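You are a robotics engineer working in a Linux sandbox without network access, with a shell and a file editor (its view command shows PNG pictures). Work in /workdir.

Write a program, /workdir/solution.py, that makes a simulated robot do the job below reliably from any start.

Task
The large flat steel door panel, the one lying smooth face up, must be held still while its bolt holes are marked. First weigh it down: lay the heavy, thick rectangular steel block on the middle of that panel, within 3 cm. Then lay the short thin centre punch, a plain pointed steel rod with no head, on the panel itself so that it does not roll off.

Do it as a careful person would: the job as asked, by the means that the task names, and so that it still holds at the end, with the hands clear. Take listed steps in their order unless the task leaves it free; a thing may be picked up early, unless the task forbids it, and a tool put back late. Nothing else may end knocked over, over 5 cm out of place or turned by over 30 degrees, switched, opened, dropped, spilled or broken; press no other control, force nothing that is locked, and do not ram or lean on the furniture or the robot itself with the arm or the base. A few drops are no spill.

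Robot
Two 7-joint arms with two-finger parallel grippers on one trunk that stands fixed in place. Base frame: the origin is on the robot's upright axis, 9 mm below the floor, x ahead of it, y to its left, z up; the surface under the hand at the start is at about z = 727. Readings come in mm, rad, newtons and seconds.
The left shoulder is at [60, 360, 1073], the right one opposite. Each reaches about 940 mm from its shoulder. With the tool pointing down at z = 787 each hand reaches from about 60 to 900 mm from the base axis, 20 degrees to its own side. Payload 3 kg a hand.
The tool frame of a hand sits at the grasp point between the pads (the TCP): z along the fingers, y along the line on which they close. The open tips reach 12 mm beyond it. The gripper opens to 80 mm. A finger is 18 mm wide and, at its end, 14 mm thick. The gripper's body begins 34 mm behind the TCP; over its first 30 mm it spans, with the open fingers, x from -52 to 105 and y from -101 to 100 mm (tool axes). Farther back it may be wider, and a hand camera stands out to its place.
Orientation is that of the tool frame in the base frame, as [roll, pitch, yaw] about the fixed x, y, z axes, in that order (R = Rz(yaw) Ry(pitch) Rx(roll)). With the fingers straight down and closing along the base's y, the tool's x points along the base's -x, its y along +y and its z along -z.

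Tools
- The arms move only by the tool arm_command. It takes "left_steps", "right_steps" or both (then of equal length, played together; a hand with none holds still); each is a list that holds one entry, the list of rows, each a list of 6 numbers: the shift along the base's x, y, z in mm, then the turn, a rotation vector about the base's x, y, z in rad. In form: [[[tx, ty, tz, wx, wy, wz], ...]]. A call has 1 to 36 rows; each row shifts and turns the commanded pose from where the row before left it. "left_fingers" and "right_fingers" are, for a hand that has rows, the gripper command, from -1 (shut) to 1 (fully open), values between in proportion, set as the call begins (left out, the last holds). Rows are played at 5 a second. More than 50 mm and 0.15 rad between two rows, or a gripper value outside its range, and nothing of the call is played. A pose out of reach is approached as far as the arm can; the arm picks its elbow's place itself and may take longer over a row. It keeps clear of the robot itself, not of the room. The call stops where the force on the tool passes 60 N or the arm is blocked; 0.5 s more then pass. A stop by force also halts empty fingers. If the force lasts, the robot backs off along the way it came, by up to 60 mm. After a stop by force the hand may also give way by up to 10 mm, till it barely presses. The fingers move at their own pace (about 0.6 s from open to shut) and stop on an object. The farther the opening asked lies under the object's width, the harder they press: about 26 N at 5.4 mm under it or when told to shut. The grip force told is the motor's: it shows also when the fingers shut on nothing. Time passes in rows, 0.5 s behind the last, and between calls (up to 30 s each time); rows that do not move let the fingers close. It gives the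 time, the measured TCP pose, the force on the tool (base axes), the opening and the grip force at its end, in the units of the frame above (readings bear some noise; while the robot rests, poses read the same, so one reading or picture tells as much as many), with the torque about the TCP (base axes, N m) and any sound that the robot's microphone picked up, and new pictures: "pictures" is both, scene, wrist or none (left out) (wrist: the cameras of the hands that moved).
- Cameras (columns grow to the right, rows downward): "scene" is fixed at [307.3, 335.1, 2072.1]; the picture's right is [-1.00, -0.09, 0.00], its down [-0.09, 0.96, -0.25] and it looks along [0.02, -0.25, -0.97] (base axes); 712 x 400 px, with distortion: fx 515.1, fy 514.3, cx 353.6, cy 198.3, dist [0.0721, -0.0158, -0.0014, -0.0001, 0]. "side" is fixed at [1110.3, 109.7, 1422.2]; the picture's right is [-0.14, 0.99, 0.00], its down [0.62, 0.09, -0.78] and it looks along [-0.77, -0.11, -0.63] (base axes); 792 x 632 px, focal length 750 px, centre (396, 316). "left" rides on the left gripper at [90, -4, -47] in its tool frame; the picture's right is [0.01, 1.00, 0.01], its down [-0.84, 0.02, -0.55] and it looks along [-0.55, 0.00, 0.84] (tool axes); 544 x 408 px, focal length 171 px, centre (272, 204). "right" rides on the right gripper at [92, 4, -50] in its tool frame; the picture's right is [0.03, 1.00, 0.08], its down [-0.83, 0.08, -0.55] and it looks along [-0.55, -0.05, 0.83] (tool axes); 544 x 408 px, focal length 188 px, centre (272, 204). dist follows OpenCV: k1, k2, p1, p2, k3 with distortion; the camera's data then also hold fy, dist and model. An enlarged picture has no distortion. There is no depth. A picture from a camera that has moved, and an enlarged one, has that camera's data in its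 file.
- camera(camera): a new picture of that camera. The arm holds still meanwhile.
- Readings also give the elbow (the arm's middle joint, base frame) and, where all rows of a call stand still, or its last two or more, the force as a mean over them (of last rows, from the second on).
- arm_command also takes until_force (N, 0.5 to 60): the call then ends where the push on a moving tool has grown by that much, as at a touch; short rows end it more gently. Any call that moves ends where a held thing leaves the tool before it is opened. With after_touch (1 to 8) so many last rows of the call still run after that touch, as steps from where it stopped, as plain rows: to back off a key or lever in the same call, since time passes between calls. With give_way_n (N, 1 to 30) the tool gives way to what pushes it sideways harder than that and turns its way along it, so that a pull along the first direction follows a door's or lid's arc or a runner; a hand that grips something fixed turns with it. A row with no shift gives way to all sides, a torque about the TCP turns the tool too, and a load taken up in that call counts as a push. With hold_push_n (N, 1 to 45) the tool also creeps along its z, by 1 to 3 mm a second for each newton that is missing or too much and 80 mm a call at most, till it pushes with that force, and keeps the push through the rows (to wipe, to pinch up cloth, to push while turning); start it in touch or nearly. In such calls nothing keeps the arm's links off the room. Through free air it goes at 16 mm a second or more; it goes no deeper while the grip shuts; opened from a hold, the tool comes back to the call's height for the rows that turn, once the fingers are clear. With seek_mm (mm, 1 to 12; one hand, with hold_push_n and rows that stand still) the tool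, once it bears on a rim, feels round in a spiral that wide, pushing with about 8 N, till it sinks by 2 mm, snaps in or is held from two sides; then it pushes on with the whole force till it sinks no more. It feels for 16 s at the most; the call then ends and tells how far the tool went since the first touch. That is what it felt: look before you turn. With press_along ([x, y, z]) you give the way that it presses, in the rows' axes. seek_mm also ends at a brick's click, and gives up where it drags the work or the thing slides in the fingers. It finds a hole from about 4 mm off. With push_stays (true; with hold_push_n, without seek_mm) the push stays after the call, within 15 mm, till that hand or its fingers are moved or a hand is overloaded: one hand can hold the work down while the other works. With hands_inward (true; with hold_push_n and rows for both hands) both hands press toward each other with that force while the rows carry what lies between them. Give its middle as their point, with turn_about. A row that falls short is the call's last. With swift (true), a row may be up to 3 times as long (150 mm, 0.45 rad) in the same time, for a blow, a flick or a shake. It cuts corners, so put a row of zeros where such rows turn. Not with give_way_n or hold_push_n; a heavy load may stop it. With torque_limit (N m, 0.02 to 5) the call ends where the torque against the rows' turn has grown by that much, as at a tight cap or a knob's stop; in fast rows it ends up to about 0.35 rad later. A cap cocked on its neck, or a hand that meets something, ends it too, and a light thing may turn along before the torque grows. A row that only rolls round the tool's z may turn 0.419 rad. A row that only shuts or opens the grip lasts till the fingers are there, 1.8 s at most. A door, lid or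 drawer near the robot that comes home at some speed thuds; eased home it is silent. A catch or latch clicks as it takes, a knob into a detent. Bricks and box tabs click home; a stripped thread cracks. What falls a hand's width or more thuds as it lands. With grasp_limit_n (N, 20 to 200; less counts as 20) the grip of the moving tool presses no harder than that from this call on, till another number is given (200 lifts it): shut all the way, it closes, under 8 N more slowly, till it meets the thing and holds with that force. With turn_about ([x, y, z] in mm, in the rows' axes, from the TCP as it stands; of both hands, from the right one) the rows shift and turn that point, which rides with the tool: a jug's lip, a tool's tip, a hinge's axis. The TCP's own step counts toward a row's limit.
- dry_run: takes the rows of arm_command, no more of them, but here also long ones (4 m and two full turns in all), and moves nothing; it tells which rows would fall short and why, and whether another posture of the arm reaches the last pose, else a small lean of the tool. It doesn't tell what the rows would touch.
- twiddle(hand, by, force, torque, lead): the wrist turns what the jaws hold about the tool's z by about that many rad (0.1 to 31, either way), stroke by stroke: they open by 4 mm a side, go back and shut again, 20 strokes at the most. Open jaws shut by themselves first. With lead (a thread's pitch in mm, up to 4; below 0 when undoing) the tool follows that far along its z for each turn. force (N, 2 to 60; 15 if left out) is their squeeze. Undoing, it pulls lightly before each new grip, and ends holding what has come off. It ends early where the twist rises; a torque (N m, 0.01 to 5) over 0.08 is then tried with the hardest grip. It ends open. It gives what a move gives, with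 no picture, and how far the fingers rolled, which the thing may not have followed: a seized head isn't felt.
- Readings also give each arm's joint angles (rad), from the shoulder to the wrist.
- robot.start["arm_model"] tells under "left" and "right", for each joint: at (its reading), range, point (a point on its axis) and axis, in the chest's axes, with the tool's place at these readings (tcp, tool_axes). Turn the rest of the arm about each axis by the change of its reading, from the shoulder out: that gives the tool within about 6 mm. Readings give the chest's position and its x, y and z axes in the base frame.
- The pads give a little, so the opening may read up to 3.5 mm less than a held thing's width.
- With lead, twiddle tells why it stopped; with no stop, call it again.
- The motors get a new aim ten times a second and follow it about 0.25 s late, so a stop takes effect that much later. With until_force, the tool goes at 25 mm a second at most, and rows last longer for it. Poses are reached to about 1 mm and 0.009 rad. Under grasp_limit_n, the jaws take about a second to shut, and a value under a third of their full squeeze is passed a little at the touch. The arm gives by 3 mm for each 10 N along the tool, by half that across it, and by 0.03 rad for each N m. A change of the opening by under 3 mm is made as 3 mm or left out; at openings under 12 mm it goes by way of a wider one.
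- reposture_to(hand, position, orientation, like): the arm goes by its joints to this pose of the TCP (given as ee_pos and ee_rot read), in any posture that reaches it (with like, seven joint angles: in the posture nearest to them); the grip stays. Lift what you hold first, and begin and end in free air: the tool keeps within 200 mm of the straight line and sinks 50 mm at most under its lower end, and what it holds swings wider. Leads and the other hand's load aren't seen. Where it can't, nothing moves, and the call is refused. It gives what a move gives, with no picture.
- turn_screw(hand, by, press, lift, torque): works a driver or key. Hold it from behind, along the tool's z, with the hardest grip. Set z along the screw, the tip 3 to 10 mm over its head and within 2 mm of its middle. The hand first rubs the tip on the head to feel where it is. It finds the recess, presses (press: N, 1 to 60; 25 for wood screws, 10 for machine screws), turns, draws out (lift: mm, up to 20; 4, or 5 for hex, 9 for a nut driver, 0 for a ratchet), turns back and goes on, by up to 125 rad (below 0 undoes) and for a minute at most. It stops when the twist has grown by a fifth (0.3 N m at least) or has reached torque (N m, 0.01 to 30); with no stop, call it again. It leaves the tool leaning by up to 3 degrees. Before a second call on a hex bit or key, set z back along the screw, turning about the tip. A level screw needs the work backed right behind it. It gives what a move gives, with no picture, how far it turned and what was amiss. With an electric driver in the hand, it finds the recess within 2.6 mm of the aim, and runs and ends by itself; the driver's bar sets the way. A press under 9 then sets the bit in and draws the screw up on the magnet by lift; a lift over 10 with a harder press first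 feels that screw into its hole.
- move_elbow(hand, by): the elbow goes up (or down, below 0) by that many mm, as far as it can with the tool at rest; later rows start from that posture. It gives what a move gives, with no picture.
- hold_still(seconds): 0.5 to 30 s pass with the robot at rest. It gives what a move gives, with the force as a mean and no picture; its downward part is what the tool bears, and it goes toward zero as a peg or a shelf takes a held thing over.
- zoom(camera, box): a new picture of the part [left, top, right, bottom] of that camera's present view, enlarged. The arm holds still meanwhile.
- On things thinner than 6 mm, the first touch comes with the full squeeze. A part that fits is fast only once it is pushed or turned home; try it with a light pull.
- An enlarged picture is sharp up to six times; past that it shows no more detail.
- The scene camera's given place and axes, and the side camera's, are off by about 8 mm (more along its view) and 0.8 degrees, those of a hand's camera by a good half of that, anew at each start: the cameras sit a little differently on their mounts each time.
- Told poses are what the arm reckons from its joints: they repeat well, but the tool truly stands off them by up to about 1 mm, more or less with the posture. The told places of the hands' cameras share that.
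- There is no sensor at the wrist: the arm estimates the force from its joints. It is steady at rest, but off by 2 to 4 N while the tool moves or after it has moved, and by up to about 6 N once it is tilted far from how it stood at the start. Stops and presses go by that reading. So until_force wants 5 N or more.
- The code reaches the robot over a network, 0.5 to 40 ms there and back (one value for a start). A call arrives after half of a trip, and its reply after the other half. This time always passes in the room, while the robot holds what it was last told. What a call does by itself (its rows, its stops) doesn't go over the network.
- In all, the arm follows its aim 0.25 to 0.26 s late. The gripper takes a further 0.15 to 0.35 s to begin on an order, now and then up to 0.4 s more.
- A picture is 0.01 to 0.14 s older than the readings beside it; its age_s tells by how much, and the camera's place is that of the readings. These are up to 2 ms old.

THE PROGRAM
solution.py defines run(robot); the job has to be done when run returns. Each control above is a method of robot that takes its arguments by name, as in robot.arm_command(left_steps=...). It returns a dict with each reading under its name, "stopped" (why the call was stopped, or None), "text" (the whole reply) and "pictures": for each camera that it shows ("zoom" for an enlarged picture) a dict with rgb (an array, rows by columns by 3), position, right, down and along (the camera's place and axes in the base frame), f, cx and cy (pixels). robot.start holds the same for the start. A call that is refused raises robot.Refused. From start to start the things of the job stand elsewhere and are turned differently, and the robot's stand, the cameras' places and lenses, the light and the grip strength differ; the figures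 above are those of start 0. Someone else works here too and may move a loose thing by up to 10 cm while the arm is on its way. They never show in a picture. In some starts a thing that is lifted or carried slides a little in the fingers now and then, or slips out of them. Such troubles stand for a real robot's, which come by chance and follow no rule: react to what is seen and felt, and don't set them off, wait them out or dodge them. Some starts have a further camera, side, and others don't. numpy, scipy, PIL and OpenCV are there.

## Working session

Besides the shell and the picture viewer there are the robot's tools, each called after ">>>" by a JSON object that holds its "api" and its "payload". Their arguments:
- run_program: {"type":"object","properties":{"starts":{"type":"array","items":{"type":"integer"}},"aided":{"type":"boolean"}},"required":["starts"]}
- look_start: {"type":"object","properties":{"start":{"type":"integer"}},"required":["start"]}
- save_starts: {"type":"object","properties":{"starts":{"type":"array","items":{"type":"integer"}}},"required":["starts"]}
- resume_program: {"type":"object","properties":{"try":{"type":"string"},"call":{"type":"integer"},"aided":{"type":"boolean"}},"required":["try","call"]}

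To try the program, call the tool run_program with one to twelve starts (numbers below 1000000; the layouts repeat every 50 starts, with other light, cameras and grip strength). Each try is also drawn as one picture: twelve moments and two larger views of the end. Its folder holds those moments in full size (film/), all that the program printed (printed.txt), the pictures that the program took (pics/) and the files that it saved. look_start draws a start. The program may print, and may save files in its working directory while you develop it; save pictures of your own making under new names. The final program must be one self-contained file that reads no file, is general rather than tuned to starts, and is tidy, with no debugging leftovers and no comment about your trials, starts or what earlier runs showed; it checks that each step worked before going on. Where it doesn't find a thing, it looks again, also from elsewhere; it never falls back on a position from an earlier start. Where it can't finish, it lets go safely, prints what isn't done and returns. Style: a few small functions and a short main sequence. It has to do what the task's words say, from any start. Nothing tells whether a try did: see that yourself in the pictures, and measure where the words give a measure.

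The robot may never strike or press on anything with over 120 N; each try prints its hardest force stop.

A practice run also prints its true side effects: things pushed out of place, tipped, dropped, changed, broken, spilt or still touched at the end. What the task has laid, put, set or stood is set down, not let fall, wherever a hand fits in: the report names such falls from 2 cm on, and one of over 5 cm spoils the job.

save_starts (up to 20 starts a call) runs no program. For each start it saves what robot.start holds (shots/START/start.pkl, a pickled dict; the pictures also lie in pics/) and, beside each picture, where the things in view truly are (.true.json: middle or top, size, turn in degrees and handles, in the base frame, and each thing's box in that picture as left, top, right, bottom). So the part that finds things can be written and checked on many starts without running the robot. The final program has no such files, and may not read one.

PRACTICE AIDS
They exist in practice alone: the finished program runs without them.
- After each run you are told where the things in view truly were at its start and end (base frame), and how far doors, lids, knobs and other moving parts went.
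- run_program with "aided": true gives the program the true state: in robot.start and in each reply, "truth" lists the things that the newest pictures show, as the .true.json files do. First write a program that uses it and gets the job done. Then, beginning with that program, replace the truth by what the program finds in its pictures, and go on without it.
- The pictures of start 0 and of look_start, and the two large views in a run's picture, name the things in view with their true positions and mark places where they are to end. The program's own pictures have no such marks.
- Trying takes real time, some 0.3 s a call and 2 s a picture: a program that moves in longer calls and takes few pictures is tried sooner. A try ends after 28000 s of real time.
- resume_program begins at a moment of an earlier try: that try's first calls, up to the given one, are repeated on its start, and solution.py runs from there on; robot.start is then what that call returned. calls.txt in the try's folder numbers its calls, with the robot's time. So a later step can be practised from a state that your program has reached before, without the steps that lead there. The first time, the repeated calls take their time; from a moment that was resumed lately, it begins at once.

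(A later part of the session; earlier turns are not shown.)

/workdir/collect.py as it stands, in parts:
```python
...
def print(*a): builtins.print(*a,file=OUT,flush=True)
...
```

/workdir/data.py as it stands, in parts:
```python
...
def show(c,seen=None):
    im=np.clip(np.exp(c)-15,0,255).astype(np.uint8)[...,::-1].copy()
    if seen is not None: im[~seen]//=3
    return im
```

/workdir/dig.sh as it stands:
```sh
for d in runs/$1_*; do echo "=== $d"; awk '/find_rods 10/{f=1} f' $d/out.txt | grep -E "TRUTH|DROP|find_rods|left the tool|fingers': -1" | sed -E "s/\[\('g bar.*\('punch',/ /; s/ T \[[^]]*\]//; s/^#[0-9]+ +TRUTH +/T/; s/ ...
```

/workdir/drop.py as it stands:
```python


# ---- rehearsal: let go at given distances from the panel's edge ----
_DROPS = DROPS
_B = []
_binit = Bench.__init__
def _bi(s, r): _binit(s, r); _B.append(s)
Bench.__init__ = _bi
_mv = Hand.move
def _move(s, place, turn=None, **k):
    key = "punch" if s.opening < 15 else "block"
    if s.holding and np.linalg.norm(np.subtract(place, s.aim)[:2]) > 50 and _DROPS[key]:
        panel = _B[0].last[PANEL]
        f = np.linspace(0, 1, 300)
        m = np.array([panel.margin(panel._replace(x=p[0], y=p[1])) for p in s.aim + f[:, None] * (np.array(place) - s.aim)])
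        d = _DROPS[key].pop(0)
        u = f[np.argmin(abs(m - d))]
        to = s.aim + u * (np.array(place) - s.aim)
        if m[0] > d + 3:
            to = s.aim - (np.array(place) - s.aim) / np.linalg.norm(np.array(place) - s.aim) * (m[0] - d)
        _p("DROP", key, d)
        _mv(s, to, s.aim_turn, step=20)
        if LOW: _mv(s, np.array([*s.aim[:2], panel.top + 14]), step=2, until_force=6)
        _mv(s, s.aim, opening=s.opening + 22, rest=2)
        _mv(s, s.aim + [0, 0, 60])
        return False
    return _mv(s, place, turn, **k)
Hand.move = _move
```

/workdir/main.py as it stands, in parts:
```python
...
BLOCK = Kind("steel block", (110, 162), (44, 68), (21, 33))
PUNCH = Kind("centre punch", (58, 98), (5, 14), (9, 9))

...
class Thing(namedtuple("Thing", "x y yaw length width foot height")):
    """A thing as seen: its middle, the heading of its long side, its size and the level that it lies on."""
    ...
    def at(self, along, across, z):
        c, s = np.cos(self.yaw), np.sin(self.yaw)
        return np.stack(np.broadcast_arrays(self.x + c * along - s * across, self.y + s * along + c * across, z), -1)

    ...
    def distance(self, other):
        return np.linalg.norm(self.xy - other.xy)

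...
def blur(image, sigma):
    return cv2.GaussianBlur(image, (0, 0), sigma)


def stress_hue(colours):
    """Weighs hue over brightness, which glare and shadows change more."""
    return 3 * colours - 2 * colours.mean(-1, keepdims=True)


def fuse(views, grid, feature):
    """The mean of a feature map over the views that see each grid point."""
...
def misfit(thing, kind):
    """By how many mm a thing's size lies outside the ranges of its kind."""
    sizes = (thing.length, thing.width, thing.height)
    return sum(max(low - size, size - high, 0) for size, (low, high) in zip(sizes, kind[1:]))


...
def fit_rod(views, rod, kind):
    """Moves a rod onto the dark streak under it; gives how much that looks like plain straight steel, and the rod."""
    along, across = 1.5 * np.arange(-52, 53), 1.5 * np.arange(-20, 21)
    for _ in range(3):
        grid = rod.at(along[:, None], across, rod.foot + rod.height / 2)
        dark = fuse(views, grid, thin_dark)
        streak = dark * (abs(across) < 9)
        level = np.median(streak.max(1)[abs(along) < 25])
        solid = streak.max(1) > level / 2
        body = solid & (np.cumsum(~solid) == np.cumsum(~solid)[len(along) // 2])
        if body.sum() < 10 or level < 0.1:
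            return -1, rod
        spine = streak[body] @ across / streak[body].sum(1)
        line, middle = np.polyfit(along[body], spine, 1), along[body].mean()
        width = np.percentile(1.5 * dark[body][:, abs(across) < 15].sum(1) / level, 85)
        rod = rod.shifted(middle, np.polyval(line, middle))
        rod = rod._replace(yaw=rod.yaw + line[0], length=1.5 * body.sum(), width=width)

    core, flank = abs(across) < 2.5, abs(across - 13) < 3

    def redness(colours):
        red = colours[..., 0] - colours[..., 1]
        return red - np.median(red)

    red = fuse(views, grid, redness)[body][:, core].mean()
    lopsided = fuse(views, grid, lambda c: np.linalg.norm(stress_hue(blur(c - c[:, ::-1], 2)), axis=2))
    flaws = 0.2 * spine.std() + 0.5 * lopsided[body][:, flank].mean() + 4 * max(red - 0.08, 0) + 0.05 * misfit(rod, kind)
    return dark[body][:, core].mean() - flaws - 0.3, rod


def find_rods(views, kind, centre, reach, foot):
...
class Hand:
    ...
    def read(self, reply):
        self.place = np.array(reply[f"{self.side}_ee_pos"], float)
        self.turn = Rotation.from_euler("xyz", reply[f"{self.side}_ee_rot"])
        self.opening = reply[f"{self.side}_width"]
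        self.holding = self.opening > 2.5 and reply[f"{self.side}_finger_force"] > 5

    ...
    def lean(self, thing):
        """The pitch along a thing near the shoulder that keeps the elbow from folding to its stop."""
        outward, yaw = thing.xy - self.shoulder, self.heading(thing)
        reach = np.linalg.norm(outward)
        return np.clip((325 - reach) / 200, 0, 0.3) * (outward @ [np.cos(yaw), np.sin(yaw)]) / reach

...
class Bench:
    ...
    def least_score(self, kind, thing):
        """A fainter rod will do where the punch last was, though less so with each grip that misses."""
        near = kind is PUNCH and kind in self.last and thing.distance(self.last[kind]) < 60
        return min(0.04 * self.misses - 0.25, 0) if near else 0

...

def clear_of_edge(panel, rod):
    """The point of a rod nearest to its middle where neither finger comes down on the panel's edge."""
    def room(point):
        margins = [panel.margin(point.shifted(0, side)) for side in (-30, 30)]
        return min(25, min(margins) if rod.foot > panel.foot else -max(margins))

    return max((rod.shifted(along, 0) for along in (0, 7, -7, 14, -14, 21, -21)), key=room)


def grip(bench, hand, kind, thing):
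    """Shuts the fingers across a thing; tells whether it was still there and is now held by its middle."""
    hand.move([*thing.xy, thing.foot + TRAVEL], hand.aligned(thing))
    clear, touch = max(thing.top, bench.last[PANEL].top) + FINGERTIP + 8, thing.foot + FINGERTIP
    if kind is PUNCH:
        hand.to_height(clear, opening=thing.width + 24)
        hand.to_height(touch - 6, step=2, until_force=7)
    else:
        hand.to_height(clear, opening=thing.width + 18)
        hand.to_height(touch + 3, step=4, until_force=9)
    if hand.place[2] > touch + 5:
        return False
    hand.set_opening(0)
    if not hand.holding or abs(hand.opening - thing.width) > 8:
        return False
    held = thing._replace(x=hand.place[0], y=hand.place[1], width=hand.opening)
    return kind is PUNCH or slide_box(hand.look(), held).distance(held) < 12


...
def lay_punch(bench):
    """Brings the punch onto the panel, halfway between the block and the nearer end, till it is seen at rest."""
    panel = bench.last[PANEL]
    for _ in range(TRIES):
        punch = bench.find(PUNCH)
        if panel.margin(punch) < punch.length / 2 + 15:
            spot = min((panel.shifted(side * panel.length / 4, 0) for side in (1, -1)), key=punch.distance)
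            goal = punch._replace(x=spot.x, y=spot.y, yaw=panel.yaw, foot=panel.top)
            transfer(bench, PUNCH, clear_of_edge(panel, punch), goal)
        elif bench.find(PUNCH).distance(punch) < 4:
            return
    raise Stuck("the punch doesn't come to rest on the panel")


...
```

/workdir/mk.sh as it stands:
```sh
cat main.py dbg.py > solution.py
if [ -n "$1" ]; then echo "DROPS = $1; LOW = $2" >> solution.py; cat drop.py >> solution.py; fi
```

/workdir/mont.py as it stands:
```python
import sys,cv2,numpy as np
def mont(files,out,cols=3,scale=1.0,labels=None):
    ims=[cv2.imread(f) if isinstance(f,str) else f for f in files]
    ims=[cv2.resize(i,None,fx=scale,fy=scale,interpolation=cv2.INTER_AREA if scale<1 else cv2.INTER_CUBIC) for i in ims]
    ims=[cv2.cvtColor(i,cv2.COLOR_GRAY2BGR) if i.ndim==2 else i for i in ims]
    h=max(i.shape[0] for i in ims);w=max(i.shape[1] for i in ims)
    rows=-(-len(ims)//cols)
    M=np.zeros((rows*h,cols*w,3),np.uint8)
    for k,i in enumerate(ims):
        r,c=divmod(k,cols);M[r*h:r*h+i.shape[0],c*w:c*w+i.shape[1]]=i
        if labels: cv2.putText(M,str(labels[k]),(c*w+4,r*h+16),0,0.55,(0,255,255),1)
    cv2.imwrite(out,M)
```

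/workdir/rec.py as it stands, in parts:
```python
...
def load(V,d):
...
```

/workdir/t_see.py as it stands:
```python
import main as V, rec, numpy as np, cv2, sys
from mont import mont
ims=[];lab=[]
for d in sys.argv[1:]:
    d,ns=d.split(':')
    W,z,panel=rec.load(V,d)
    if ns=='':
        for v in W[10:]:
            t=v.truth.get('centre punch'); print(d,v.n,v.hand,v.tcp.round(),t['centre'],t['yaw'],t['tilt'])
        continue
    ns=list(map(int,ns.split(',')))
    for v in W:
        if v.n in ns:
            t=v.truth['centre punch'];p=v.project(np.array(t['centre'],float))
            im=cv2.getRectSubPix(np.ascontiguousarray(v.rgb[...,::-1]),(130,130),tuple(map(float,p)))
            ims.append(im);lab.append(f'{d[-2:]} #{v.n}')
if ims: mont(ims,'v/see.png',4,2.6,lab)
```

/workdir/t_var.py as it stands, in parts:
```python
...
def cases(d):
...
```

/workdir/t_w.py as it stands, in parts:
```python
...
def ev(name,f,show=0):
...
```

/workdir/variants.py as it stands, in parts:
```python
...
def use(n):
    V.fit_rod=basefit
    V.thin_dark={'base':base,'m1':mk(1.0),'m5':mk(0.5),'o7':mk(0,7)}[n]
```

```bash
cd /workdir && python3 - <<'EOF'
s=open('main.py').read()
def rep(a,b):
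    global s
    assert s.count(a)==1,a
    s=s.replace(a,b)
rep('''    red = fuse(views, grid, redness)[body][:, core].mean()
    lopsided = fuse(views, grid, lambda c: np.linalg.norm(stress_hue(blur(c - c[:, ::-1], 2)), axis=2))
    flaws = 0.2 * spine.std() + 0.5 * lopsided[body][:, flank].mean() + 4 * max(red - 0.08, 0) + 0.05 * misfit(rod, kind)
    return dark[body][:, core].mean() - flaws - 0.3, rod
''','''    def asymmetry(colours):
        return np.linalg.norm(stress_hue(blur(colours - colours[:, ::-1], 2)), axis=2)

    past_ends = abs(abs(along - middle) - rod.length / 2 - 14) < 11
    flaws = (0.05 * misfit(rod, kind),
             0.07 * spine.var(),
             0.024 * streak[past_ends].max(1).sum(),
             5 * max(fuse(views, grid, redness)[body][:, core].mean() - 0.06, 0),
             fuse(views, grid, asymmetry)[body][:, flank].mean() ** 2)
    return 0.7 * dark[body][:, core].mean() - sum(flaws) - 0.12, rod
''')
rep('(58, 98), (5, 14), (9, 9)','(58, 98), (7, 15), (9, 9)')
rep("min(0.04 * self.misses - 0.25, 0)","min(0.03 * self.misses - 0.17, 0)")
open('main.py','w').write(s)
EOF
time python3 t_var.py base m5 o7; python3 t_single.py 006 008 009 012 | head -8
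```

```text
== base
S 33 true low .25 .26 .27 .27 .27 .28 .28 .29 .30 .30 med .34 | false high -.04 -.05 -.14 -.14 -.15 -.16 -.17 -.18
C 96 true low -1.00 -1.00 -.04 -.02 .13 .15 .17 .18 .21 .23 med .37 | false high -.10 -.11 -.14 -.14 -.15 -.15 -.15 -.15
L 5 true low -.32 -.28 -.06 -.04 .03 med -.06 | false high -.20 -.26 -.27 -.31 -.67
== m5
S 33 true low .24 .25 .26 .26 .26 .28 .30 .30 .31 .32 med .35 | false high -.03 -.08 -.13 -.15 -.17 -.17 -.18 -.18
C 96 true low -1.00 -.26 -.07 .01 .12 .13 .16 .18 .22 .23 med .36 | false high -.06 -.10 -.13 -.15 -.15 -.15 -.16 -.17
L 5 true low -1.00 -.34 -.22 -.09 .01 med -.22 | false high -.20 -.25 -.31 -.35 -.55
== o7
S 33 true low .26 .27 .27 .27 .28 .28 .28 .30 .30 .31 med .35 | false high .00 -.02 -.03 -.11 -.13 -.14 -.14 -.17
C 96 true low -1.00 -1.00 -.04 -.02 .13 .14 .16 .18 .21 .23 med .37 | false high -.06 -.11 -.11 -.11 -.12 -.14 -.14 -.14
L 5 true low -.32 -.28 -.06 -.02 .03 med -.06 | false high -.19 -.26 -.30 -.51 -.67
114
0 [-1.   -2.18 -1.   -1.95 -1.   -1.95]
5 [-0.04 -1.79 -0.05 -1.34 -0.07 -1.47]
25 [ 0.29 -0.72  0.24 -0.58  0.27 -0.47]
50 [ 0.37 -0.35  0.31 -0.3   0.33 -0.25]
75 [ 0.4  -0.25  0.35 -0.21  0.37 -0.17]
95 [ 0.44 -0.15  0.39 -0.11  0.39 -0.05]
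100 [ 0.45 -0.1   0.41 -0.04  0.42  0.06]
real	1m59.795s
user	3m41.878s
sys	0m10.435s
```

```bash
cd /workdir && python3 - <<'EOF'
s=open('main.py').read()
def rep(a,b):
    global s
    assert s.count(a)==1,a
    s=s.replace(a,b)
rep('''def clear_of_edge(panel, rod):
    """The point of a rod nearest to its middle where neither finger comes down on the panel's edge."""
''','''def grip_point(panel, rod, misses):
    """A point of a rod where the fingers clear the panel's edge: near its middle, or elsewhere after misses."""
''')
rep("for along in (0, 7, -7, 14, -14, 21, -21)), key=room)","for along in np.roll((0, 7, -7, 14, -14, 21, -21), misses // 2)), key=room)")
rep("clear_of_edge(panel, punch)","grip_point(panel, punch, bench.misses)")
rep("opening=thing.width + 24)","opening=thing.width + (14 if bench.misses % 2 else 24))")
open('main.py','w').write(s)
EOF
awk 'length>120' main.py; sh mk.sh '{"block": [], "punch": [-22,-14,-8,-3,1]}' 1
```

```text
(no output)
```

>>> {"api": "run_program", "payload": {"starts": [22,24,20,29], "aided": true}}

```text
start 22: the program ran to its end; ended at 252 s after 157 calls; force stops 0; side effects: centre punch was let fall 4 cm into its place; picture: runs/013_start22/film.png
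truly, at the start (base frame, mm): steel backing bar middle [362.0, 488.0, 748.0], turned -4.0 degrees; steel cabinet door panel middle [491.0, -54.0, 750.0], turned -86.0 degrees; centre punch middle [495.0, -371.0, 739.0], turned 12.0 degrees; old punched disc middle [454.0, 274.0, 736.0], turned 24.0 degrees; punched disc middle [490.0, 294.0, 736.0], turned -70.0 degrees; old punched disc middle [463.0, 312.0, 736.0], turned -55.0 degrees; ball-pein hammer middle [686.0, -401.0, 747.0], turned 43.0 degrees; spare bolt guide middle [726.0, -418.0, 740.0], turned 10.0 degrees; hole punch middle [750.0, -86.0, 743.0], turned 56.0 degrees; pencil stub middle [814.0, -229.0, 738.0], turned 171.0 degrees; front bolt guide middle [733.0, -489.0, 781.0], slid to 39.1 (shut 27.0, open 80.0); spare bolt guide middle [706.0, -462.0, 740.0], turned 169.0 degrees; front bolt guide middle [816.0, -367.0, 742.0], slid to 79.4 (shut 27.0, open 80.0); spare bolt guide middle [754.0, -475.0, 770.0], turned -7.0 degrees; sliding bolt middle [795.0, -444.0, 772.0], turned 99.0 degrees; front bolt guide middle [776.0, -435.0, 746.0], slid to 27.6 (shut 27.0, open 80.0)
truly, at the end (base frame, mm): steel backing bar middle [491.0, -55.0, 778.0], turned 5.0 degrees; steel cabinet door panel middle [491.0, -54.0, 750.0], turned -86.0 degrees; centre punch middle [494.0, -326.0, 739.0], turned -64.0 degrees; short door panel middle [748.0, 525.0, 841.0], turned -82.0 degrees; sheet offcut middle [592.0, -587.0, 740.0], turned -94.0 degrees; black hinge middle [564.0, -601.0, 738.0], turned -142.0 degrees; hinge leaf middle [549.0, -616.0, 741.0], turned to 0.0 degrees (shut 0.0, open -180.0); hinge leaf middle [520.0, -634.0, 746.0], turned to -87.2 degrees (shut 0.0, open -180.0);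 short door panel middle [741.0, 497.0, 799.0], turned -80.0 degrees; hinge leaf middle [575.0, -615.0, 741.0], turned to -17.8 degrees (shut 0.0, open -180.0); black hinge middle [505.0, -631.0, 741.0], turned -143.0 degrees; hinge leaf middle [606.0, -599.0, 738.0], turned to 0.0 degrees (shut 0.0, open -180.0); hinge leaf middle [608.0, -618.0, 747.0], turned to 0.0 degrees (shut 0.0, open -180.0); front bolt guide middle [733.0, -489.0, 781.0], slid to 39.1 (shut 27.0, open 80.0); black hinge middle [516.0, -628.0, 736.0], turned -146.0 degrees; spare bolt guide middle [736.0, -546.0, 793.0], turned -65.0 degrees
truly, parts that move: front bolt guide slides from 27 (shut) to 80 (open) mm: 39.1 at the start, 27.4 to 79.4 on the way, 39.1 at the end; hinge leaf turns from 0 (shut) to -180 (open) degrees: 0 at the start, 0 to 0 on the way, 0 at the end; hinge leaf turns from 0 (shut) to -180 (open) degrees: -87.2 at the start, -87.2 to -87.2 on the way, -87.2 at the end; hinge leaf turns from 0 (shut) to -180 (open) degrees: -17.8 at the start, -17.8 to -17.8 on the way, -17.8 at the end; hinge leaf turns from 0 (shut) to -180 (open) degrees: 0 at the start, 0 to 0 on the way, 0 at the end; hinge leaf turns from 0 (shut) to -180 (open) degrees: 0 at the start, 0 to 0 on the way, 0 at the end; hinge leaf turns from 0 (shut) to -180 (open) degrees: 0 at the start, 0 to 0 on the way, 0 at the end; hinge leaf turns from 0 (shut) to -180 (open) degrees: 0 at the start, 0 to 0 on the way, 0 at the end
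The centre punch slipped out on the way.
The centre punch slipped out on the way.
The centre punch slipped out on the way.
Not done: the centre punch can't be found.

start 24: the program ran to its end; ended at 287 s after 176 calls; force stops 0; side effects: none; picture: runs/013_start24/film.png
truly, at the start (base frame, mm): steel backing bar middle [337.0, 544.0, 736.0], turned -10.0 degrees; steel cabinet door panel middle [473.0, 8.0, 739.0], turned -88.0 degrees; centre punch middle [460.0, -290.0, 728.0], turned -4.0 degrees; punched disc middle [532.0, 333.0, 724.0], turned -19.0 degrees; old punched disc middle [528.0, 314.0, 724.0], turned -72.0 degrees; punched disc middle [522.0, 323.0, 724.0], turned 168.0 degrees; old punched disc middle [522.0, 333.0, 724.0], turned -55.0 degrees; old punched disc middle [510.0, 318.0, 724.0], turned -72.0 degrees; old punched disc middle [519.0, 347.0, 724.0], turned -22.0 degrees; punched disc middle [533.0, 355.0, 724.0], turned -48.0 degrees; punched disc middle [507.0, 339.0, 724.0], turned -17.0 degrees; old punched disc middle [501.0, 328.0, 724.0], turned -24.0 degrees; punched disc middle [521.0, 360.0, 724.0], turned -59.0 degrees; old punched disc middle [504.0, 351.0, 724.0], turned -85.0 degrees; punched disc middle [531.0, 365.0, 724.0], turned -83.0 degrees; punched disc middle [511.0, 359.0, 724.0], turned -64.0 degrees
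truly, at the end (base frame, mm): steel backing bar middle [472.0, 7.0, 766.0], turned 2.0 degrees; steel cabinet door panel middle [473.0, 8.0, 739.0], turned -88.0 degrees; centre punch middle [477.0, -130.0, 757.0], turned 2.0 degrees; hinge leaf middle [475.0, -559.0, 734.0], turned to -87.1 degrees (shut 0.0, open -180.0); black hinge middle [461.0, -556.0, 730.0], turned -146.0 degrees; hinge leaf middle [459.0, -579.0, 733.0], turned to 0.0 degrees (shut 0.0, open -180.0); hinge leaf middle [448.0, -570.0, 730.0], turned to 0.0 degrees (shut 0.0, open -180.0); hinge leaf middle [504.0, -543.0, 730.0], turned to 0.0 degrees (shut 0.0, open -180.0); hinge leaf middle [432.0, -579.0, 730.0], turned to 0.0 degrees (shut 0.0, open -180.0); black hinge middle [471.0, -554.0, 725.0], turned -148.0 degrees; hinge leaf middle [512.0, -582.0, 737.0], turned to 0.0 degrees (shut 0.0, open -180.0); hinge leaf middle [511.0, -606.0, 742.0], turned to 0.0 degrees (shut 0.0, open -180.0); black hinge middle [415.0, -594.0, 732.0], turned -49.0 degrees; hinge leaf middle [477.0, -586.0, 727.0], turned to 0.0 degrees (shut 0.0, open -180.0); hinge leaf middle [421.0, -589.0, 728.0], turned to -57.9 degrees (shut 0.0, open -180.0); black hinge middle [520.0, -529.0, 727.0], turned -145.0 degrees
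truly, parts that move: front bolt guide slides from 27 (shut) to 78 (open) mm: 38.2 at the start, 26.8 to 38.2 on the way, 38.2 at the end; hinge leaf turns from 0 (shut) to -180 (open) degrees: 0 at the start, 0 to 0 on the way, 0 at the end; hinge leaf turns from 0 (shut) to -180 (open) degrees: 0 at the start, 0 to 0 on the way, 0 at the end; hinge leaf turns from 0 (shut) to -180 (open) degrees: -18.4 at the start, -18.4 to -18.4 on the way, -18.4 at the end; hinge leaf turns from 0 (shut) to -180 (open) degrees: 0 at the start, 0 to 0 on the way, 0 at the end; hinge leaf turns from 0 (shut) to -180 (open) degrees: -87.1 at the start, -87.1 to -87.1 on the way, -87.1 at the end; hinge leaf turns from 0 (shut) to -180 (open) degrees: 0 at the start, 0 to 0 on the way, 0 at the end; hinge leaf turns from 0 (shut) to -180 (open) degrees: -41.3 at the start, -41.3 to -41.3 on the way, -41.3 at the end
The centre punch slipped out on the way.
The centre punch slipped out on the way.
The centre punch slipped out on the way.
The centre punch slipped out on the way.
The centre punch slipped out on the way.
The centre punch slipped out on the way.
The centre punch slipped out on the way.
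The centre punch slipped out on the way.
Done.

start 20: the program ran to its end; ended at 264 s after 171 calls; force stops 0; side effects: none; picture: runs/013_start20/film.png
truly, at the start (base frame, mm): steel backing bar middle [449.0, 504.0, 762.0], turned 11.0 degrees; steel cabinet door panel middle [491.0, -119.0, 765.0], turned -93.0 degrees; centre punch middle [452.0, -435.0, 753.0], turned -5.0 degrees; punched disc middle [585.0, 213.0, 750.0], turned -24.0 degrees; punched disc middle [588.0, 236.0, 750.0], turned -53.0 degrees; old punched disc middle [578.0, 194.0, 750.0], turned -77.0 degrees; old punched disc middle [573.0, 215.0, 750.0], turned -60.0 degrees; punched disc middle [573.0, 204.0, 750.0], turned -17.0 degrees; punched disc middle [576.0, 242.0, 750.0], turned -65.0 degrees; old punched disc middle [572.0, 230.0, 750.0], turned -27.0 degrees; old punched disc middle [583.0, 258.0, 750.0], turned -26.0 degrees; punched disc middle [608.0, 291.0, 750.0], turned -71.0 degrees; punched disc middle [565.0, 242.0, 750.0], turned -69.0 degrees; old punched disc middle [560.0, 200.0, 750.0], turned -77.0 degrees; punched disc middle [559.0, 222.0, 750.0], turned -22.0 degrees; old punched disc middle [557.0, 235.0, 750.0], turned -90.0 degrees
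truly, at the end (base frame, mm): steel backing bar middle [494.0, -118.0, 794.0], turned -3.0 degrees; steel cabinet door panel middle [491.0, -119.0, 765.0], turned -93.0 degrees; centre punch middle [448.0, -385.0, 753.0], turned 79.0 degrees; front bolt guide middle [676.0, -594.0, 796.0], slid to 40.0 (shut 28.0, open 82.0); spare bolt guide middle [671.0, -652.0, 809.0], turned -73.0 degrees; front bolt guide middle [678.0, -604.0, 781.0], slid to 28.0 (shut 28.0, open 82.0); spare bolt guide middle [699.0, -583.0, 785.0], turned -15.0 degrees; spare bolt guide middle [652.0, -562.0, 754.0], turned -18.0 degrees; spare bolt guide middle [678.0, -521.0, 754.0], turned 2.0 degrees; sliding bolt middle [705.0, -637.0, 801.0], turned 165.0 degrees; front bolt guide middle [672.0, -672.0, 803.0], slid to 44.9 (shut 28.0, open 82.0); rivet snap middle [614.0, -658.0, 764.0], turned 145.0 degrees; small tin middle [390.0, 653.0, 780.0], turned -93.0 degrees; ball-pein hammer middle [640.0, -498.0, 761.0], turned 36.0 degrees; sheet offcut middle [519.0, -674.0, 754.0], turned -101.0 degrees; sliding bolt middle [715.0, -629.0, 780.0], turned 94.0 degrees
truly, parts that move: front bolt guide slides from 28 (shut) to 82 (open) mm: 40 at the start, 28 to 81.2 on the way, 44.9 at the end; hinge leaf turns from 0 (shut) to -180 (open) degrees: 0 at the start, 0 to 0 on the way, 0 at the end; kitchen scale tare button slides from 0 (shut) to 2 (open) mm: -0 at the start, -0 to -0 on the way, -0 at the end; rear bolt guide slides from -82 (shut) to -20 (open) mm: -69.7 at the start, -82.1 to -57.7 on the way, -69.7 at the end; hinge leaf turns from 0 (shut) to -180 (open) degrees: 0 at the start, 0 to 0 on the way, 0 at the end; hinge leaf turns from 0 (shut) to -180 (open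) degrees: 0 at the start, 0 to 0 on the way, 0 at the end; hinge leaf turns from 0 (shut) to -180 (open) degrees: -86.9 at the start, -86.9 to -86.9 on the way, -86.9 at the end; hinge leaf turns from 0 (shut) to -180 (open) degrees: -18.1 at the start, -18.1 to -18.1 on the way, -18.1 at the end
The centre punch slipped out on the way.
The centre punch slipped out on the way.
The centre punch slipped out on the way.
The centre punch slipped out on the way.
Not done: the centre punch can't be found.

start 29: the program ran to its end; ended at 274 s after 165 calls; force stops 0; side effects: none; picture: runs/013_start29/film.png
truly, at the start (base frame, mm): 
truly, at the end (base frame, mm): steel backing bar middle [550.0, 8.0, 837.0], turned 5.0 degrees; steel cabinet door panel middle [551.0, 3.0, 807.0], turned -85.0 degrees; centre punch middle [562.0, -146.0, 828.0], turned 4.0 degrees; old punched disc middle [540.0, 452.0, 791.0], turned -47.0 degrees; old punched disc middle [551.0, 430.0, 791.0], turned -39.0 degrees; punched disc middle [567.0, 447.0, 791.0], turned -74.0 degrees; hinge leaf middle [555.0, -641.0, 803.0], turned to 0.0 degrees (shut 0.0, open -180.0); hinge leaf middle [538.0, -650.0, 800.0], turned to 0.0 degrees (shut 0.0, open -180.0); black hinge middle [569.0, -645.0, 808.0], turned -15.0 degrees; black hinge middle [570.0, -624.0, 799.0], turned -147.0 degrees; old punched disc middle [554.0, 415.0, 791.0], turned -16.0 degrees; hinge leaf middle [568.0, -648.0, 807.0], turned to 0.0 degrees (shut 0.0, open -180.0); black hinge middle [519.0, -668.0, 800.0], turned -46.0 degrees; hinge leaf middle [583.0, -628.0, 803.0], turned to -86.9 degrees (shut 0.0, open -180.0); hinge leaf middle [526.0, -662.0, 796.0], turned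 to -58.9 degrees (shut 0.0, open -180.0); punched disc middle [539.0, 390.0, 791.0], turned 137.0 degrees
truly, parts that move: hinge leaf turns from 0 (shut) to -180 (open) degrees: -86.9 at the start, -86.9 to -86.9 on the way, -86.9 at the end; hinge leaf turns from 0 (shut) to -180 (open) degrees: 0 at the start, 0 to 0 on the way, 0 at the end; hinge leaf turns from 0 (shut) to -180 (open) degrees: 0 at the start, 0 to 0 on the way, 0 at the end; hinge leaf turns from 0 (shut) to -180 (open) degrees: 0 at the start, 0 to 0 on the way, 0 at the end; hinge leaf turns from 0 (shut) to -180 (open) degrees: 0 at the start, 0 to 0 on the way, 0 at the end; hinge leaf turns from 0 (shut) to -180 (open) degrees: -18.9 at the start, -18.9 to -18.9 on the way, -18.9 at the end; hinge leaf turns from 0 (shut) to -180 (open) degrees: -58.9 at the start, -58.9 to -58.9 on the way, -58.9 at the end; hinge leaf turns from 0 (shut) to -180 (open) degrees: 0 at the start, 0 to 0 on the way, 0 at the end
The centre punch isn't where it was seen; looking again.
The centre punch slipped out on the way.
The centre punch slipped out on the way.
The centre punch slipped out on the way.
The centre punch slipped out on the way.
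The centre punch slipped out on the way.
The centre punch slipped out on the way.
Done.
```

```bash
cd /workdir && sh dig.sh 013 200 | awk '/=== runs\/013_start2[02]/{f=1} /=== runs\/013_start24/{f=0} f' | grep -v "r [0-9]* -0.2" | head -70; python3 t_see.py 013_start22: 013_start20: | awk '$3=="right"' | grep -E "326.0, 739|385.0, 753" | cut -c1-60 | awk '{c[$1]++; if(c[$1]<=6)print}'
```

```text
=== runs/013_start20
  r 10 0.41 (452.8 -431.8 yaw 85 L76 W10 f749 h9)
T[452, -435, 753], -5, 90)]
  r 2 0.42 (452.2 -433.0 yaw 85 L78 W11 f749 h9)
  r 2 0.02 (455.6 -443.6 yaw 83 L69 W14 f780 h9)
#54 [450.8, -433.2, 761.7] w 6.7 58.0 
DROP punch -22
T[458, -411, 753], 2, 90)]
  r 2 0.39 (457.4 -409.5 yaw -88 L78 W10 f749 h9)
  r 2 0.17 (461.0 -412.2 yaw -89 L75 W11 f780 h9)
#68 [457.3, -410.1, 761.6] w 6.7 58.1 
DROP punch -14
T[456, -410, 753], 11, 90)]
  r 2 0.39 (455.9 -408.0 yaw -79 L76 W10 f749 h9)
  r 2 0.15 (460.1 -412.8 yaw -80 L69 W12 f780 h9)
#82 [456.3, -407.5, 762] w 6.7 58.2 
DROP punch -8
T[434, -413, 753], 40, 90)]
  r 2 0.27 (433.7 -411.5 yaw -51 L78 W10 f749 h9)
  r 2 0.07 (440.8 -416.2 yaw -49 L69 W11 f780 h9)
#96 [433.7, -411.7, 761.5] w 6.7 58.4 
DROP punch -3
T[448, -385, 753], 79, 90)]
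  r 2 -0.14 (374.2 -358.9 yaw -2 L86 W9 f749 h9)
  r 2 -0.16 (559.1 -379.7 yaw -4 L74 W10 f780 h9)
  r 1 -0.07 (375.4 -358.8 yaw -2 L82 W8 f749 h9)
  r 1 -0.07 (384.4 -370.7 yaw -1 L72 W8 f780 h9)
  r 2 -0.18 (375.0 -359.2 yaw -2 L84 W10 f749 h9)
  r 1 -0.18 (383.7 -368.6 yaw -0 L78 W10 f780 h9)
  r 10 -0.18 (385.2 -734.8 yaw -59 L62 W16 f780 h9)
  r 10 0.00 (847.8 -852.0 yaw -36 L88 W14 f780 h9)
=== runs/013_start22
  r 10 0.26 (495.5 -369.8 yaw -77 L74 W10 f736 h9)
T[495, -371, 739], 12, 90)]
  r 2 0.28 (495.2 -370.5 yaw -77 L74 W9 f736 h9)
#54 [493.7, -370.1, 747.4] w 6.7 29.2 
DROP punch -22
T[455, -355, 739], 93, 90)]
  r 2 0.15 (453.7 -354.1 yaw 5 L76 W12 f736 h9)
  r 2 0.04 (456.0 -357.9 yaw 9 L56 W9 f771 h9)
#68 [454.2, -354.1, 747.5] w 6.7 28.9 
DROP punch -14
T[473, -384, 739], 94, 90)]
  r 2 0.24 (471.5 -382.2 yaw 5 L75 W10 f736 h9)
  r 2 0.18 (472.1 -381.6 yaw 6 L62 W10 f771 h9)
#82 [472.8, -382.3, 747.6] w 6.7 28.9 
DROP punch -8
T[494, -326, 739], -64, 90)]
  r 2 -0.12 (608.8 -441.1 yaw 38 L66 W11 f771 h9)
  r 1 -0.18 (483.6 -327.0 yaw 26 L58 W5 f736 h9)
  r 10 -0.12 (616.1 -457.3 yaw 44 L90 W11 f736 h9)
013_start22 90 right [ 540. -273.  961.] [494.0, -326.0, 739
013_start22 92 right [ 482. -298.  941.] [494.0, -326.0, 739
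013_start22 94 right [ 541. -273. 1031.] [494.0, -326.0, 739
013_start22 96 right [ 482. -298. 1010.] [494.0, -326.0, 739
013_start22 98 right [ 507. -356.  961.] [494.0, -326.0, 739
013_start22 100 right [ 482. -298.  942.] [494.0, -326.0, 73
013_start20 104 right [ 508. -346.  970.] [448.0, -385.0, 75
013_start20 106 right [ 448. -363.  950.] [448.0, -385.0, 75
013_start20 108 right [ 508. -346. 1039.] [448.0, -385.0, 75
013_start20 110 right [ 447. -363. 1019.] [448.0, -385.0, 75
013_start20 112 right [ 464. -424.  970.] [448.0, -385.0, 75
013_start20 114 right [ 447. -363.  950.] [448.0, -385.0, 75
```

```bash
cd /workdir && python3 t_see.py 013_start22:90,92,98,100 013_start20:104,106,112,114
```

```text
(no output)
```

View /workdir/v/see.png

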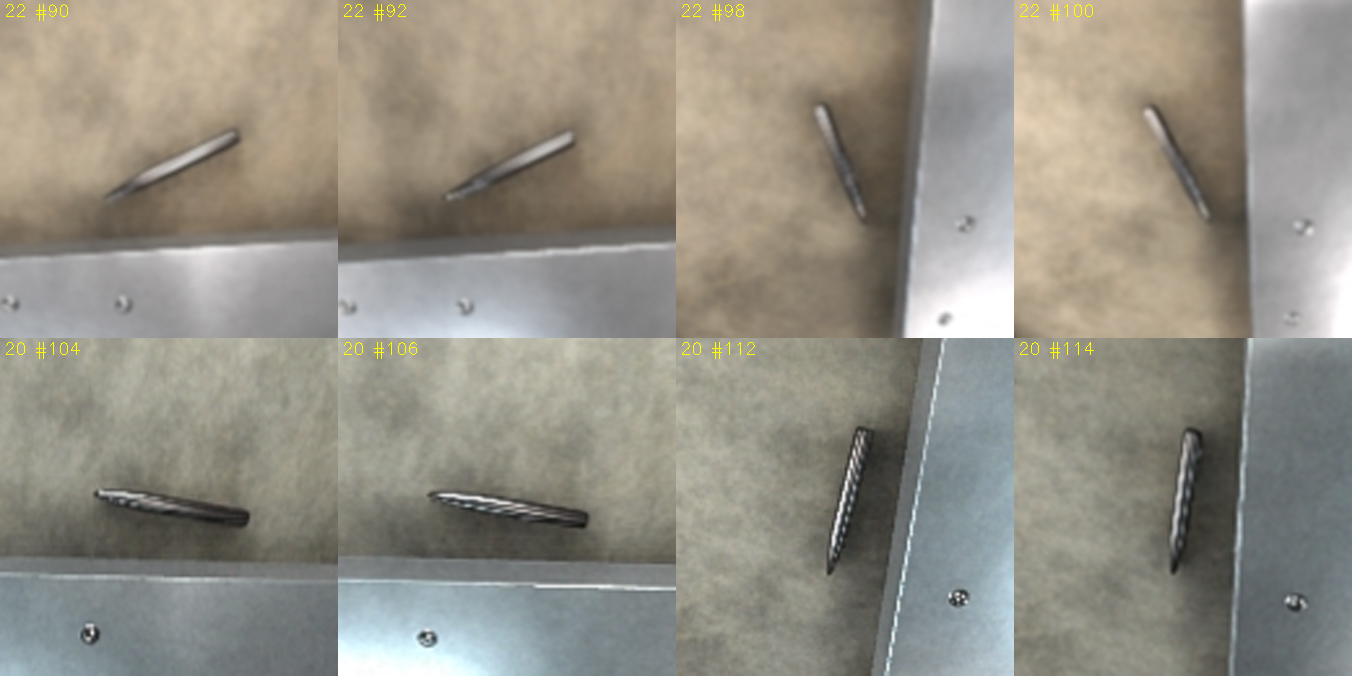

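```bash
cd /workdir && cat > t_dbg.py <<'EOF'
import main as V, rec, numpy as np, cv2, data, sys, variants
from mont import mont
ims=[];lab=[]
names=sys.argv[1].split(',')
for a in sys.argv[2:]:
    d,ns=a.split(':')
    W,z,panel=rec.load(V,d);N={v.n:v for v in W}
    for n in map(int,ns.split(',')):
        vs=[N[n-2],N[n]]
        t=N[n].truth['centre punch'];c=t['centre']
        r=V.Thing(c[0],c[1]+1.5,np.radians(t['yaw']+(90 if t['tilt']>80 else 0)),80,9,z if c[2]<z+15 else panel.top,9)
        g=r.at(1.5*np.arange(-52,53)[:,None],1.5*np.arange(-20,21),r.foot+4.5)
        col=V.fuse(vs,g,lambda c:c)/V.fuse(vs,g,lambda c:c*0+1).clip(1e-3)
        row=[data.show(col)];o=[]
        for nm in names:
            variants.use(nm);row.append(np.uint8(np.dstack([V.fuse(vs,g,V.thin_dark)]*3)*255))
            s,f=V.fit_rod(vs,r,V.PUNCH)
            F=[x for x in V.find_rods(vs,V.PUNCH,N[n].tcp[:2],130,r.foot) if x[1].distance(r)<25]
            o.append('%s: %.2f L%.0f W%.0f found %s'%(nm,s,f.length,f.width,'%.2f'%max(F)[0] if F else '-'))
        print(d,n,*o)
        ims.append(np.hstack(row));lab.append(f'{d[-2:]} #{n}')
mont(ims,'v/lean.png',4,2.6 if len(names)<3 else 2,lab)
EOF
python3 t_dbg.py base,m1 013_start22:92,96,100 013_start20:106,110,114 012_start24:135,87
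```

```text
013_start22 92 base: -0.49 L50 W5 found -0.51 m1: -0.42 L50 W7 found -0.42
013_start22 96 base: -0.20 L62 W4 found -0.19 m1: -0.09 L60 W7 found -0.09
013_start22 100 base: -0.93 L42 W5 found - m1: -1.06 L38 W6 found -
013_start20 106 base: -0.38 L80 W12 found -0.38 m1: -0.28 L68 W10 found -0.27
013_start20 110 base: -0.31 L78 W11 found -0.33 m1: -0.26 L78 W9 found -0.26
013_start20 114 base: -0.51 L76 W8 found - m1: -0.50 L76 W7 found -0.45
012_start24 135 base: -0.35 L99 W12 found - m1: -0.25 L78 W11 found -0.23
012_start24 87 base: -0.03 L72 W11 found -0.04 m1: -0.06 L72 W11 found -0.06
```

View /workdir/v/lean.png

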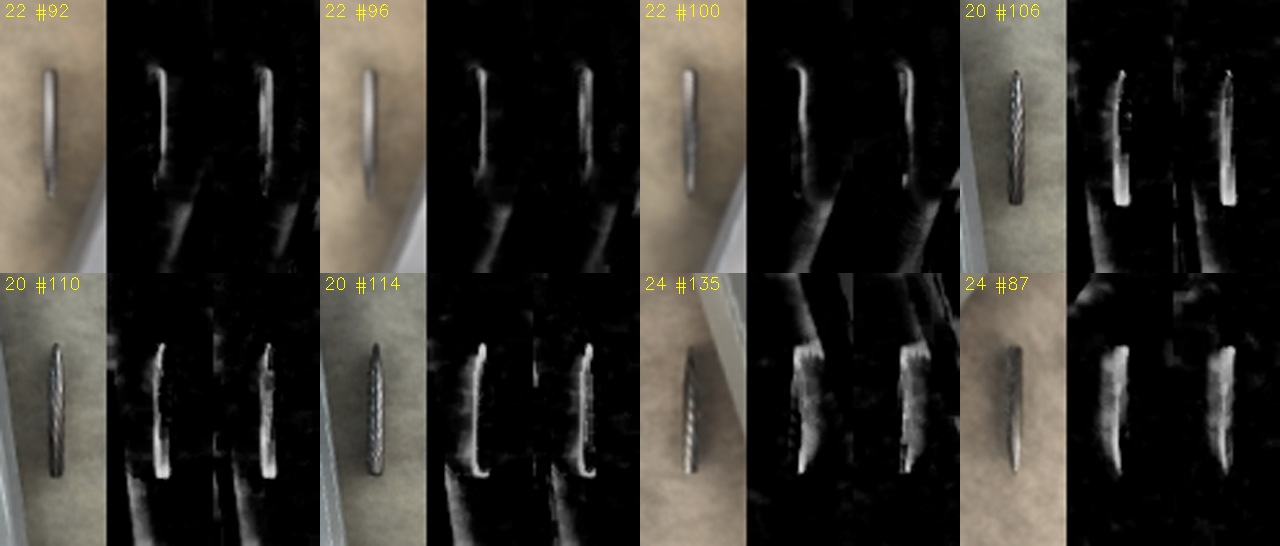

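```bash
cd /workdir && cat > variants.py <<'EOF'
import main as V, numpy as np, cv2
RUNS=['004','006','008','009','012','013']
blur=V.blur
base=V.thin_dark; basefit=V.fit_rod
E=lambda n:cv2.getStructuringElement(cv2.MORPH_ELLIPSE,(n,n))
def mk(hue=2.0,bright=1.0,sharp=0.0,dark=1.0,op=5,hat=13,sat=0.2,s2=1.5):
    def f(colours):
        c=blur(colours,0.6)
        d=c-blur(cv2.medianBlur(np.uint8(c*45+0.5),23).astype(np.float32)/45,1)
        g=d.mean(2)
        h=np.linalg.norm(blur(d-g[...,None],0.8),axis=2)
        grey=c.mean(2)
        s=abs(grey-blur(grey,s2))
        x=np.sqrt((dark*np.minimum(g,0))**2+(bright*np.maximum(g,0))**2+(hue*h)**2+(sharp*s)**2)
        depth=cv2.morphologyEx(cv2.morphologyEx(x,cv2.MORPH_CLOSE,np.ones((op,op))),cv2.MORPH_TOPHAT,E(hat))
        return depth**2/(depth**2+sat**2)
    return f
def use(n):
    V.fit_rod=basefit
    V.thin_dark=base if n=='base' else mk(*map(float,n.split('/')))
EOF
python3 t_dbg.py 2/1/0,2/1/3,2/0/4/0.5 013_start22:92,100 013_start20:106,114 012_start24:135,87 012_start22:64 009_start22:63
```

```text
013_start22 92 2/1/0: 0.04 L66 W9 found 0.04 2/1/3: 0.16 L74 W10 found 0.16 2/0/4/0.5: 0.19 L74 W10 found 0.19
013_start22 100 2/1/0: -0.10 L72 W10 found -0.77 2/1/3: 0.00 L76 W10 found 0.00 2/0/4/0.5: 0.03 L76 W10 found 0.02
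013_start20 106 2/1/0: -0.19 L78 W11 found -0.19 2/1/3: -0.10 L80 W11 found -0.10 2/0/4/0.5: -0.09 L82 W13 found -0.09
013_start20 114 2/1/0: -0.40 L76 W10 found -0.40 2/1/3: -0.28 L76 W11 found -0.28 2/0/4/0.5: -0.27 L80 W11 found -0.28
012_start24 135 2/1/0: -0.38 L78 W12 found -0.39 2/1/3: -0.31 L74 W12 found -0.32 2/0/4/0.5: -0.28 L74 W10 found -0.29
012_start24 87 2/1/0: -0.05 L74 W12 found -0.05 2/1/3: -0.06 L75 W11 found -0.06 2/0/4/0.5: -0.05 L76 W11 found -0.05
012_start22 64 2/1/0: -1.61 L45 W19 found -0.20 2/1/3: -1.63 L111 W12 found 0.17 2/0/4/0.5: -3.68 L152 W8 found 0.19
009_start22 63 2/1/0: -0.13 L74 W16 found -0.26 2/1/3: 0.13 L74 W14 found 0.13 2/0/4/0.5: 0.17 L74 W13 found 0.17
```

View /workdir/v/lean.png

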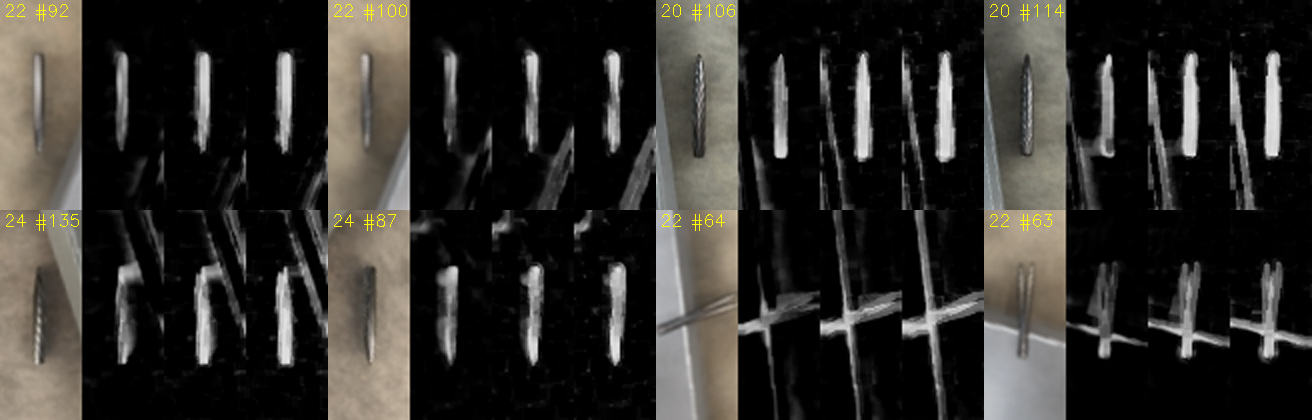

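```bash
cd /workdir && sed -i 's/np.ones((op,op))/np.ones((int(op),int(op)))/; s/E(hat)/E(int(hat))/' variants.py && python3 - <<'EOF'
from t_w import *
n='2/1/3';ev(load(n),n,lambda r:r['score'],14,1)
EOF
cat > t_show.py <<'EOF'
import main as V, numpy as np, t_var, data, variants
from mont import mont
def show(name,B,nf=14,nt=7):
    variants.use(name)
    F=[];seen=set()
    for s,r in sorted([x for x in B if not x[1]['true']],key=lambda x:-x[0]):
        k=(r['d'],r['kind'])
        if k not in seen: seen.add(k);F.append((s,r))
    ims=[];lab=[]
    for s,r in F[:nf]+sorted([x for x in B if x[1]['true']],key=lambda x:x[0])[:nt]:
        for kind,n,vs,*_ in t_var.cases(r['d']):
            if n==r['n']: break
        t=V.Thing(*r['rod']);g=t.at(1.5*np.arange(-52,53)[:,None],1.5*np.arange(-20,21),t.foot+4.5)
        col=V.fuse(vs,g,lambda c:c)/V.fuse(vs,g,lambda c:c*0+1).clip(1e-3)
        ims.append(np.hstack([data.show(col),np.uint8(np.dstack([V.fuse(vs,g,V.thin_dark)]*3)*255)]));lab.append('%s %s %s#%d %.2f'%('FT'[r['true']],r['d'][1:3],r['d'][9:],r['n'],s))
    mont(ims,'v/show.png',7,2.3,lab)
EOF
python3 -c "
from t_w import *;from t_show import show
n='2/1/3';show(n,ev(load(n),n,lambda r:r['score']))" >/dev/null
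```

```text
-- 2/1/3
  S .29 .33 .36 .37 .37 .38 .38 .38 .38 .38 med .40 | .24 .12 .02 .01 -.13 -.18 -.31 -.35
  C -.32 -.28 -.10 -.08 -.06 -.04 .06 .11 .12 .16 med .40 | .40 .40 .35 .29 .26 .23 .23 .21
  L .13 .13 .15 .17 .17 med .15 | -.11 -.90 -1.46 -1.73 -2.32
                   dark old spine lb lh red past pastc flank
C T 12 24 135 -0.32: .73 .28 1.09 .41 .02 -.04 .16 .02 .04 L74 W12/10
C T 13 20 114 -0.28: .80 .20 .57 .47 .02 -.02 .03 .01 .02 L78 W11/10
C T 13 20 106 -0.10: .80 .28 .29 .41 .01 .00 .02 .01 .01 L80 W11/11
C T 12 24 139 -0.08: .78 .27 .68 .38 .02 -.03 .05 .00 .03 L74 W10/9
C T 12 24 87 -0.06: .67 .46 .60 .34 .01 -.03 .04 .00 .01 L75 W11/10
C T 13 20 110 -0.04: .81 .27 .27 .40 .01 .00 .02 .00 .01 L80 W11/11
C T 12 24 125 0.06: .76 .49 .32 .32 .01 -.04 .06 .01 .02 L74 W12/11
C T 12 24 77 0.11: .75 .59 .51 .28 .01 -.03 .05 .01 .01 L76 W12/11
C T 13 22 96 0.12: .65 .08 .45 .24 .02 -.04 .03 .02 .00 L69 W9/9
L T 09 22 63 0.13: .55 .33 .95 .13 .03 -.02 .01 .00 .07 L74 W14/10
L T 12 22 72 0.13: .60 .41 .89 .17 .03 -.02 .01 .00 .06 L68 W13/10
L T 09 22 67 0.15: .53 .31 .84 .10 .03 -.03 .01 .00 .06 L69 W12/11
C T 13 22 92 0.16: .71 .09 .38 .25 .02 -.04 .01 .00 .00 L74 W10/9
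L T 12 22 76 0.17: .60 .36 .92 .14 .03 -.03 .01 .00 .06 L68 W14/10
C F 13 29 96 0.40: .81 .77 .42 .05 .01 -.05 .04 .02 .00 L84 W12/12
C F 13 29 72 0.40: .83 .76 .31 .03 .01 -.05 .08 .05 .01 L81 W13/12
C F 13 29 110 0.35: .82 .73 .30 .10 .01 -.05 .09 .01 .01 L82 W12/12
C F 13 29 138 0.29: .79 .63 .55 .14 .06 -.00 .02 .00 .02 L82 W13/12
C F 13 24 164 0.26: .72 .57 .81 .04 .09 .06 .00 .00 .05 L62 W9/8
S F 04 3 0 0.24: .71 .02 1.30 .05 .01 -.03 .01 .00 .00 L94 W8/7
C F 13 24 162 0.23: .69 .54 .87 .04 .08 .05 .00 .00 .05 L62 W9/8
C F 13 29 124 0.23: .76 .62 .60 .21 .02 -.05 .05 .01 .01 L82 W11/11
C F 13 24 166 0.21: .69 .54 .91 .06 .09 .06 .00 .00 .04 L81 W9/8
C F 06 6 89 0.17: .70 .54 .72 .04 .13 .04 .00 .00 .03 L70 W8/8
S F 04 15 0 0.12: .66 .00 .70 .24 .05 -.01 .00 .00 .00 L92 W7/7
C F 08 10 70 0.10: .69 .53 .78 .09 .10 .08 .00 .00 .04 L88 W10/9
C F 08 12 70 0.09: .63 .50 .90 .09 .10 .06 .06 .03 .01 L93 W8/7
C F 13 24 73 0.08: .57 .46 1.32 .07 .07 .02 .03 .01 .03 L64 W8/6
dark [0.65 0.75 0.83 0.87 0.89]
old [0.08 0.49 0.73 0.82 0.84]
spine [0.09 0.14 0.26 0.57 1.09]
lb [0.03 0.04 0.07 0.25 0.47]
lh [0.   0.01 0.01 0.02 0.05]
red [-0.07 -0.04 -0.01  0.04  0.06]
past [0.   0.01 0.04 0.14 0.21]
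pastc [0.   0.   0.01 0.08 0.12]
flank [0.   0.   0.   0.03 0.06]
L [69.  73.5 79.5 87.  91.5]
W [ 9.47 10.12 12.09 13.98 14.96]
W2 [ 9.17  9.81 11.64 13.49 14.17]
```

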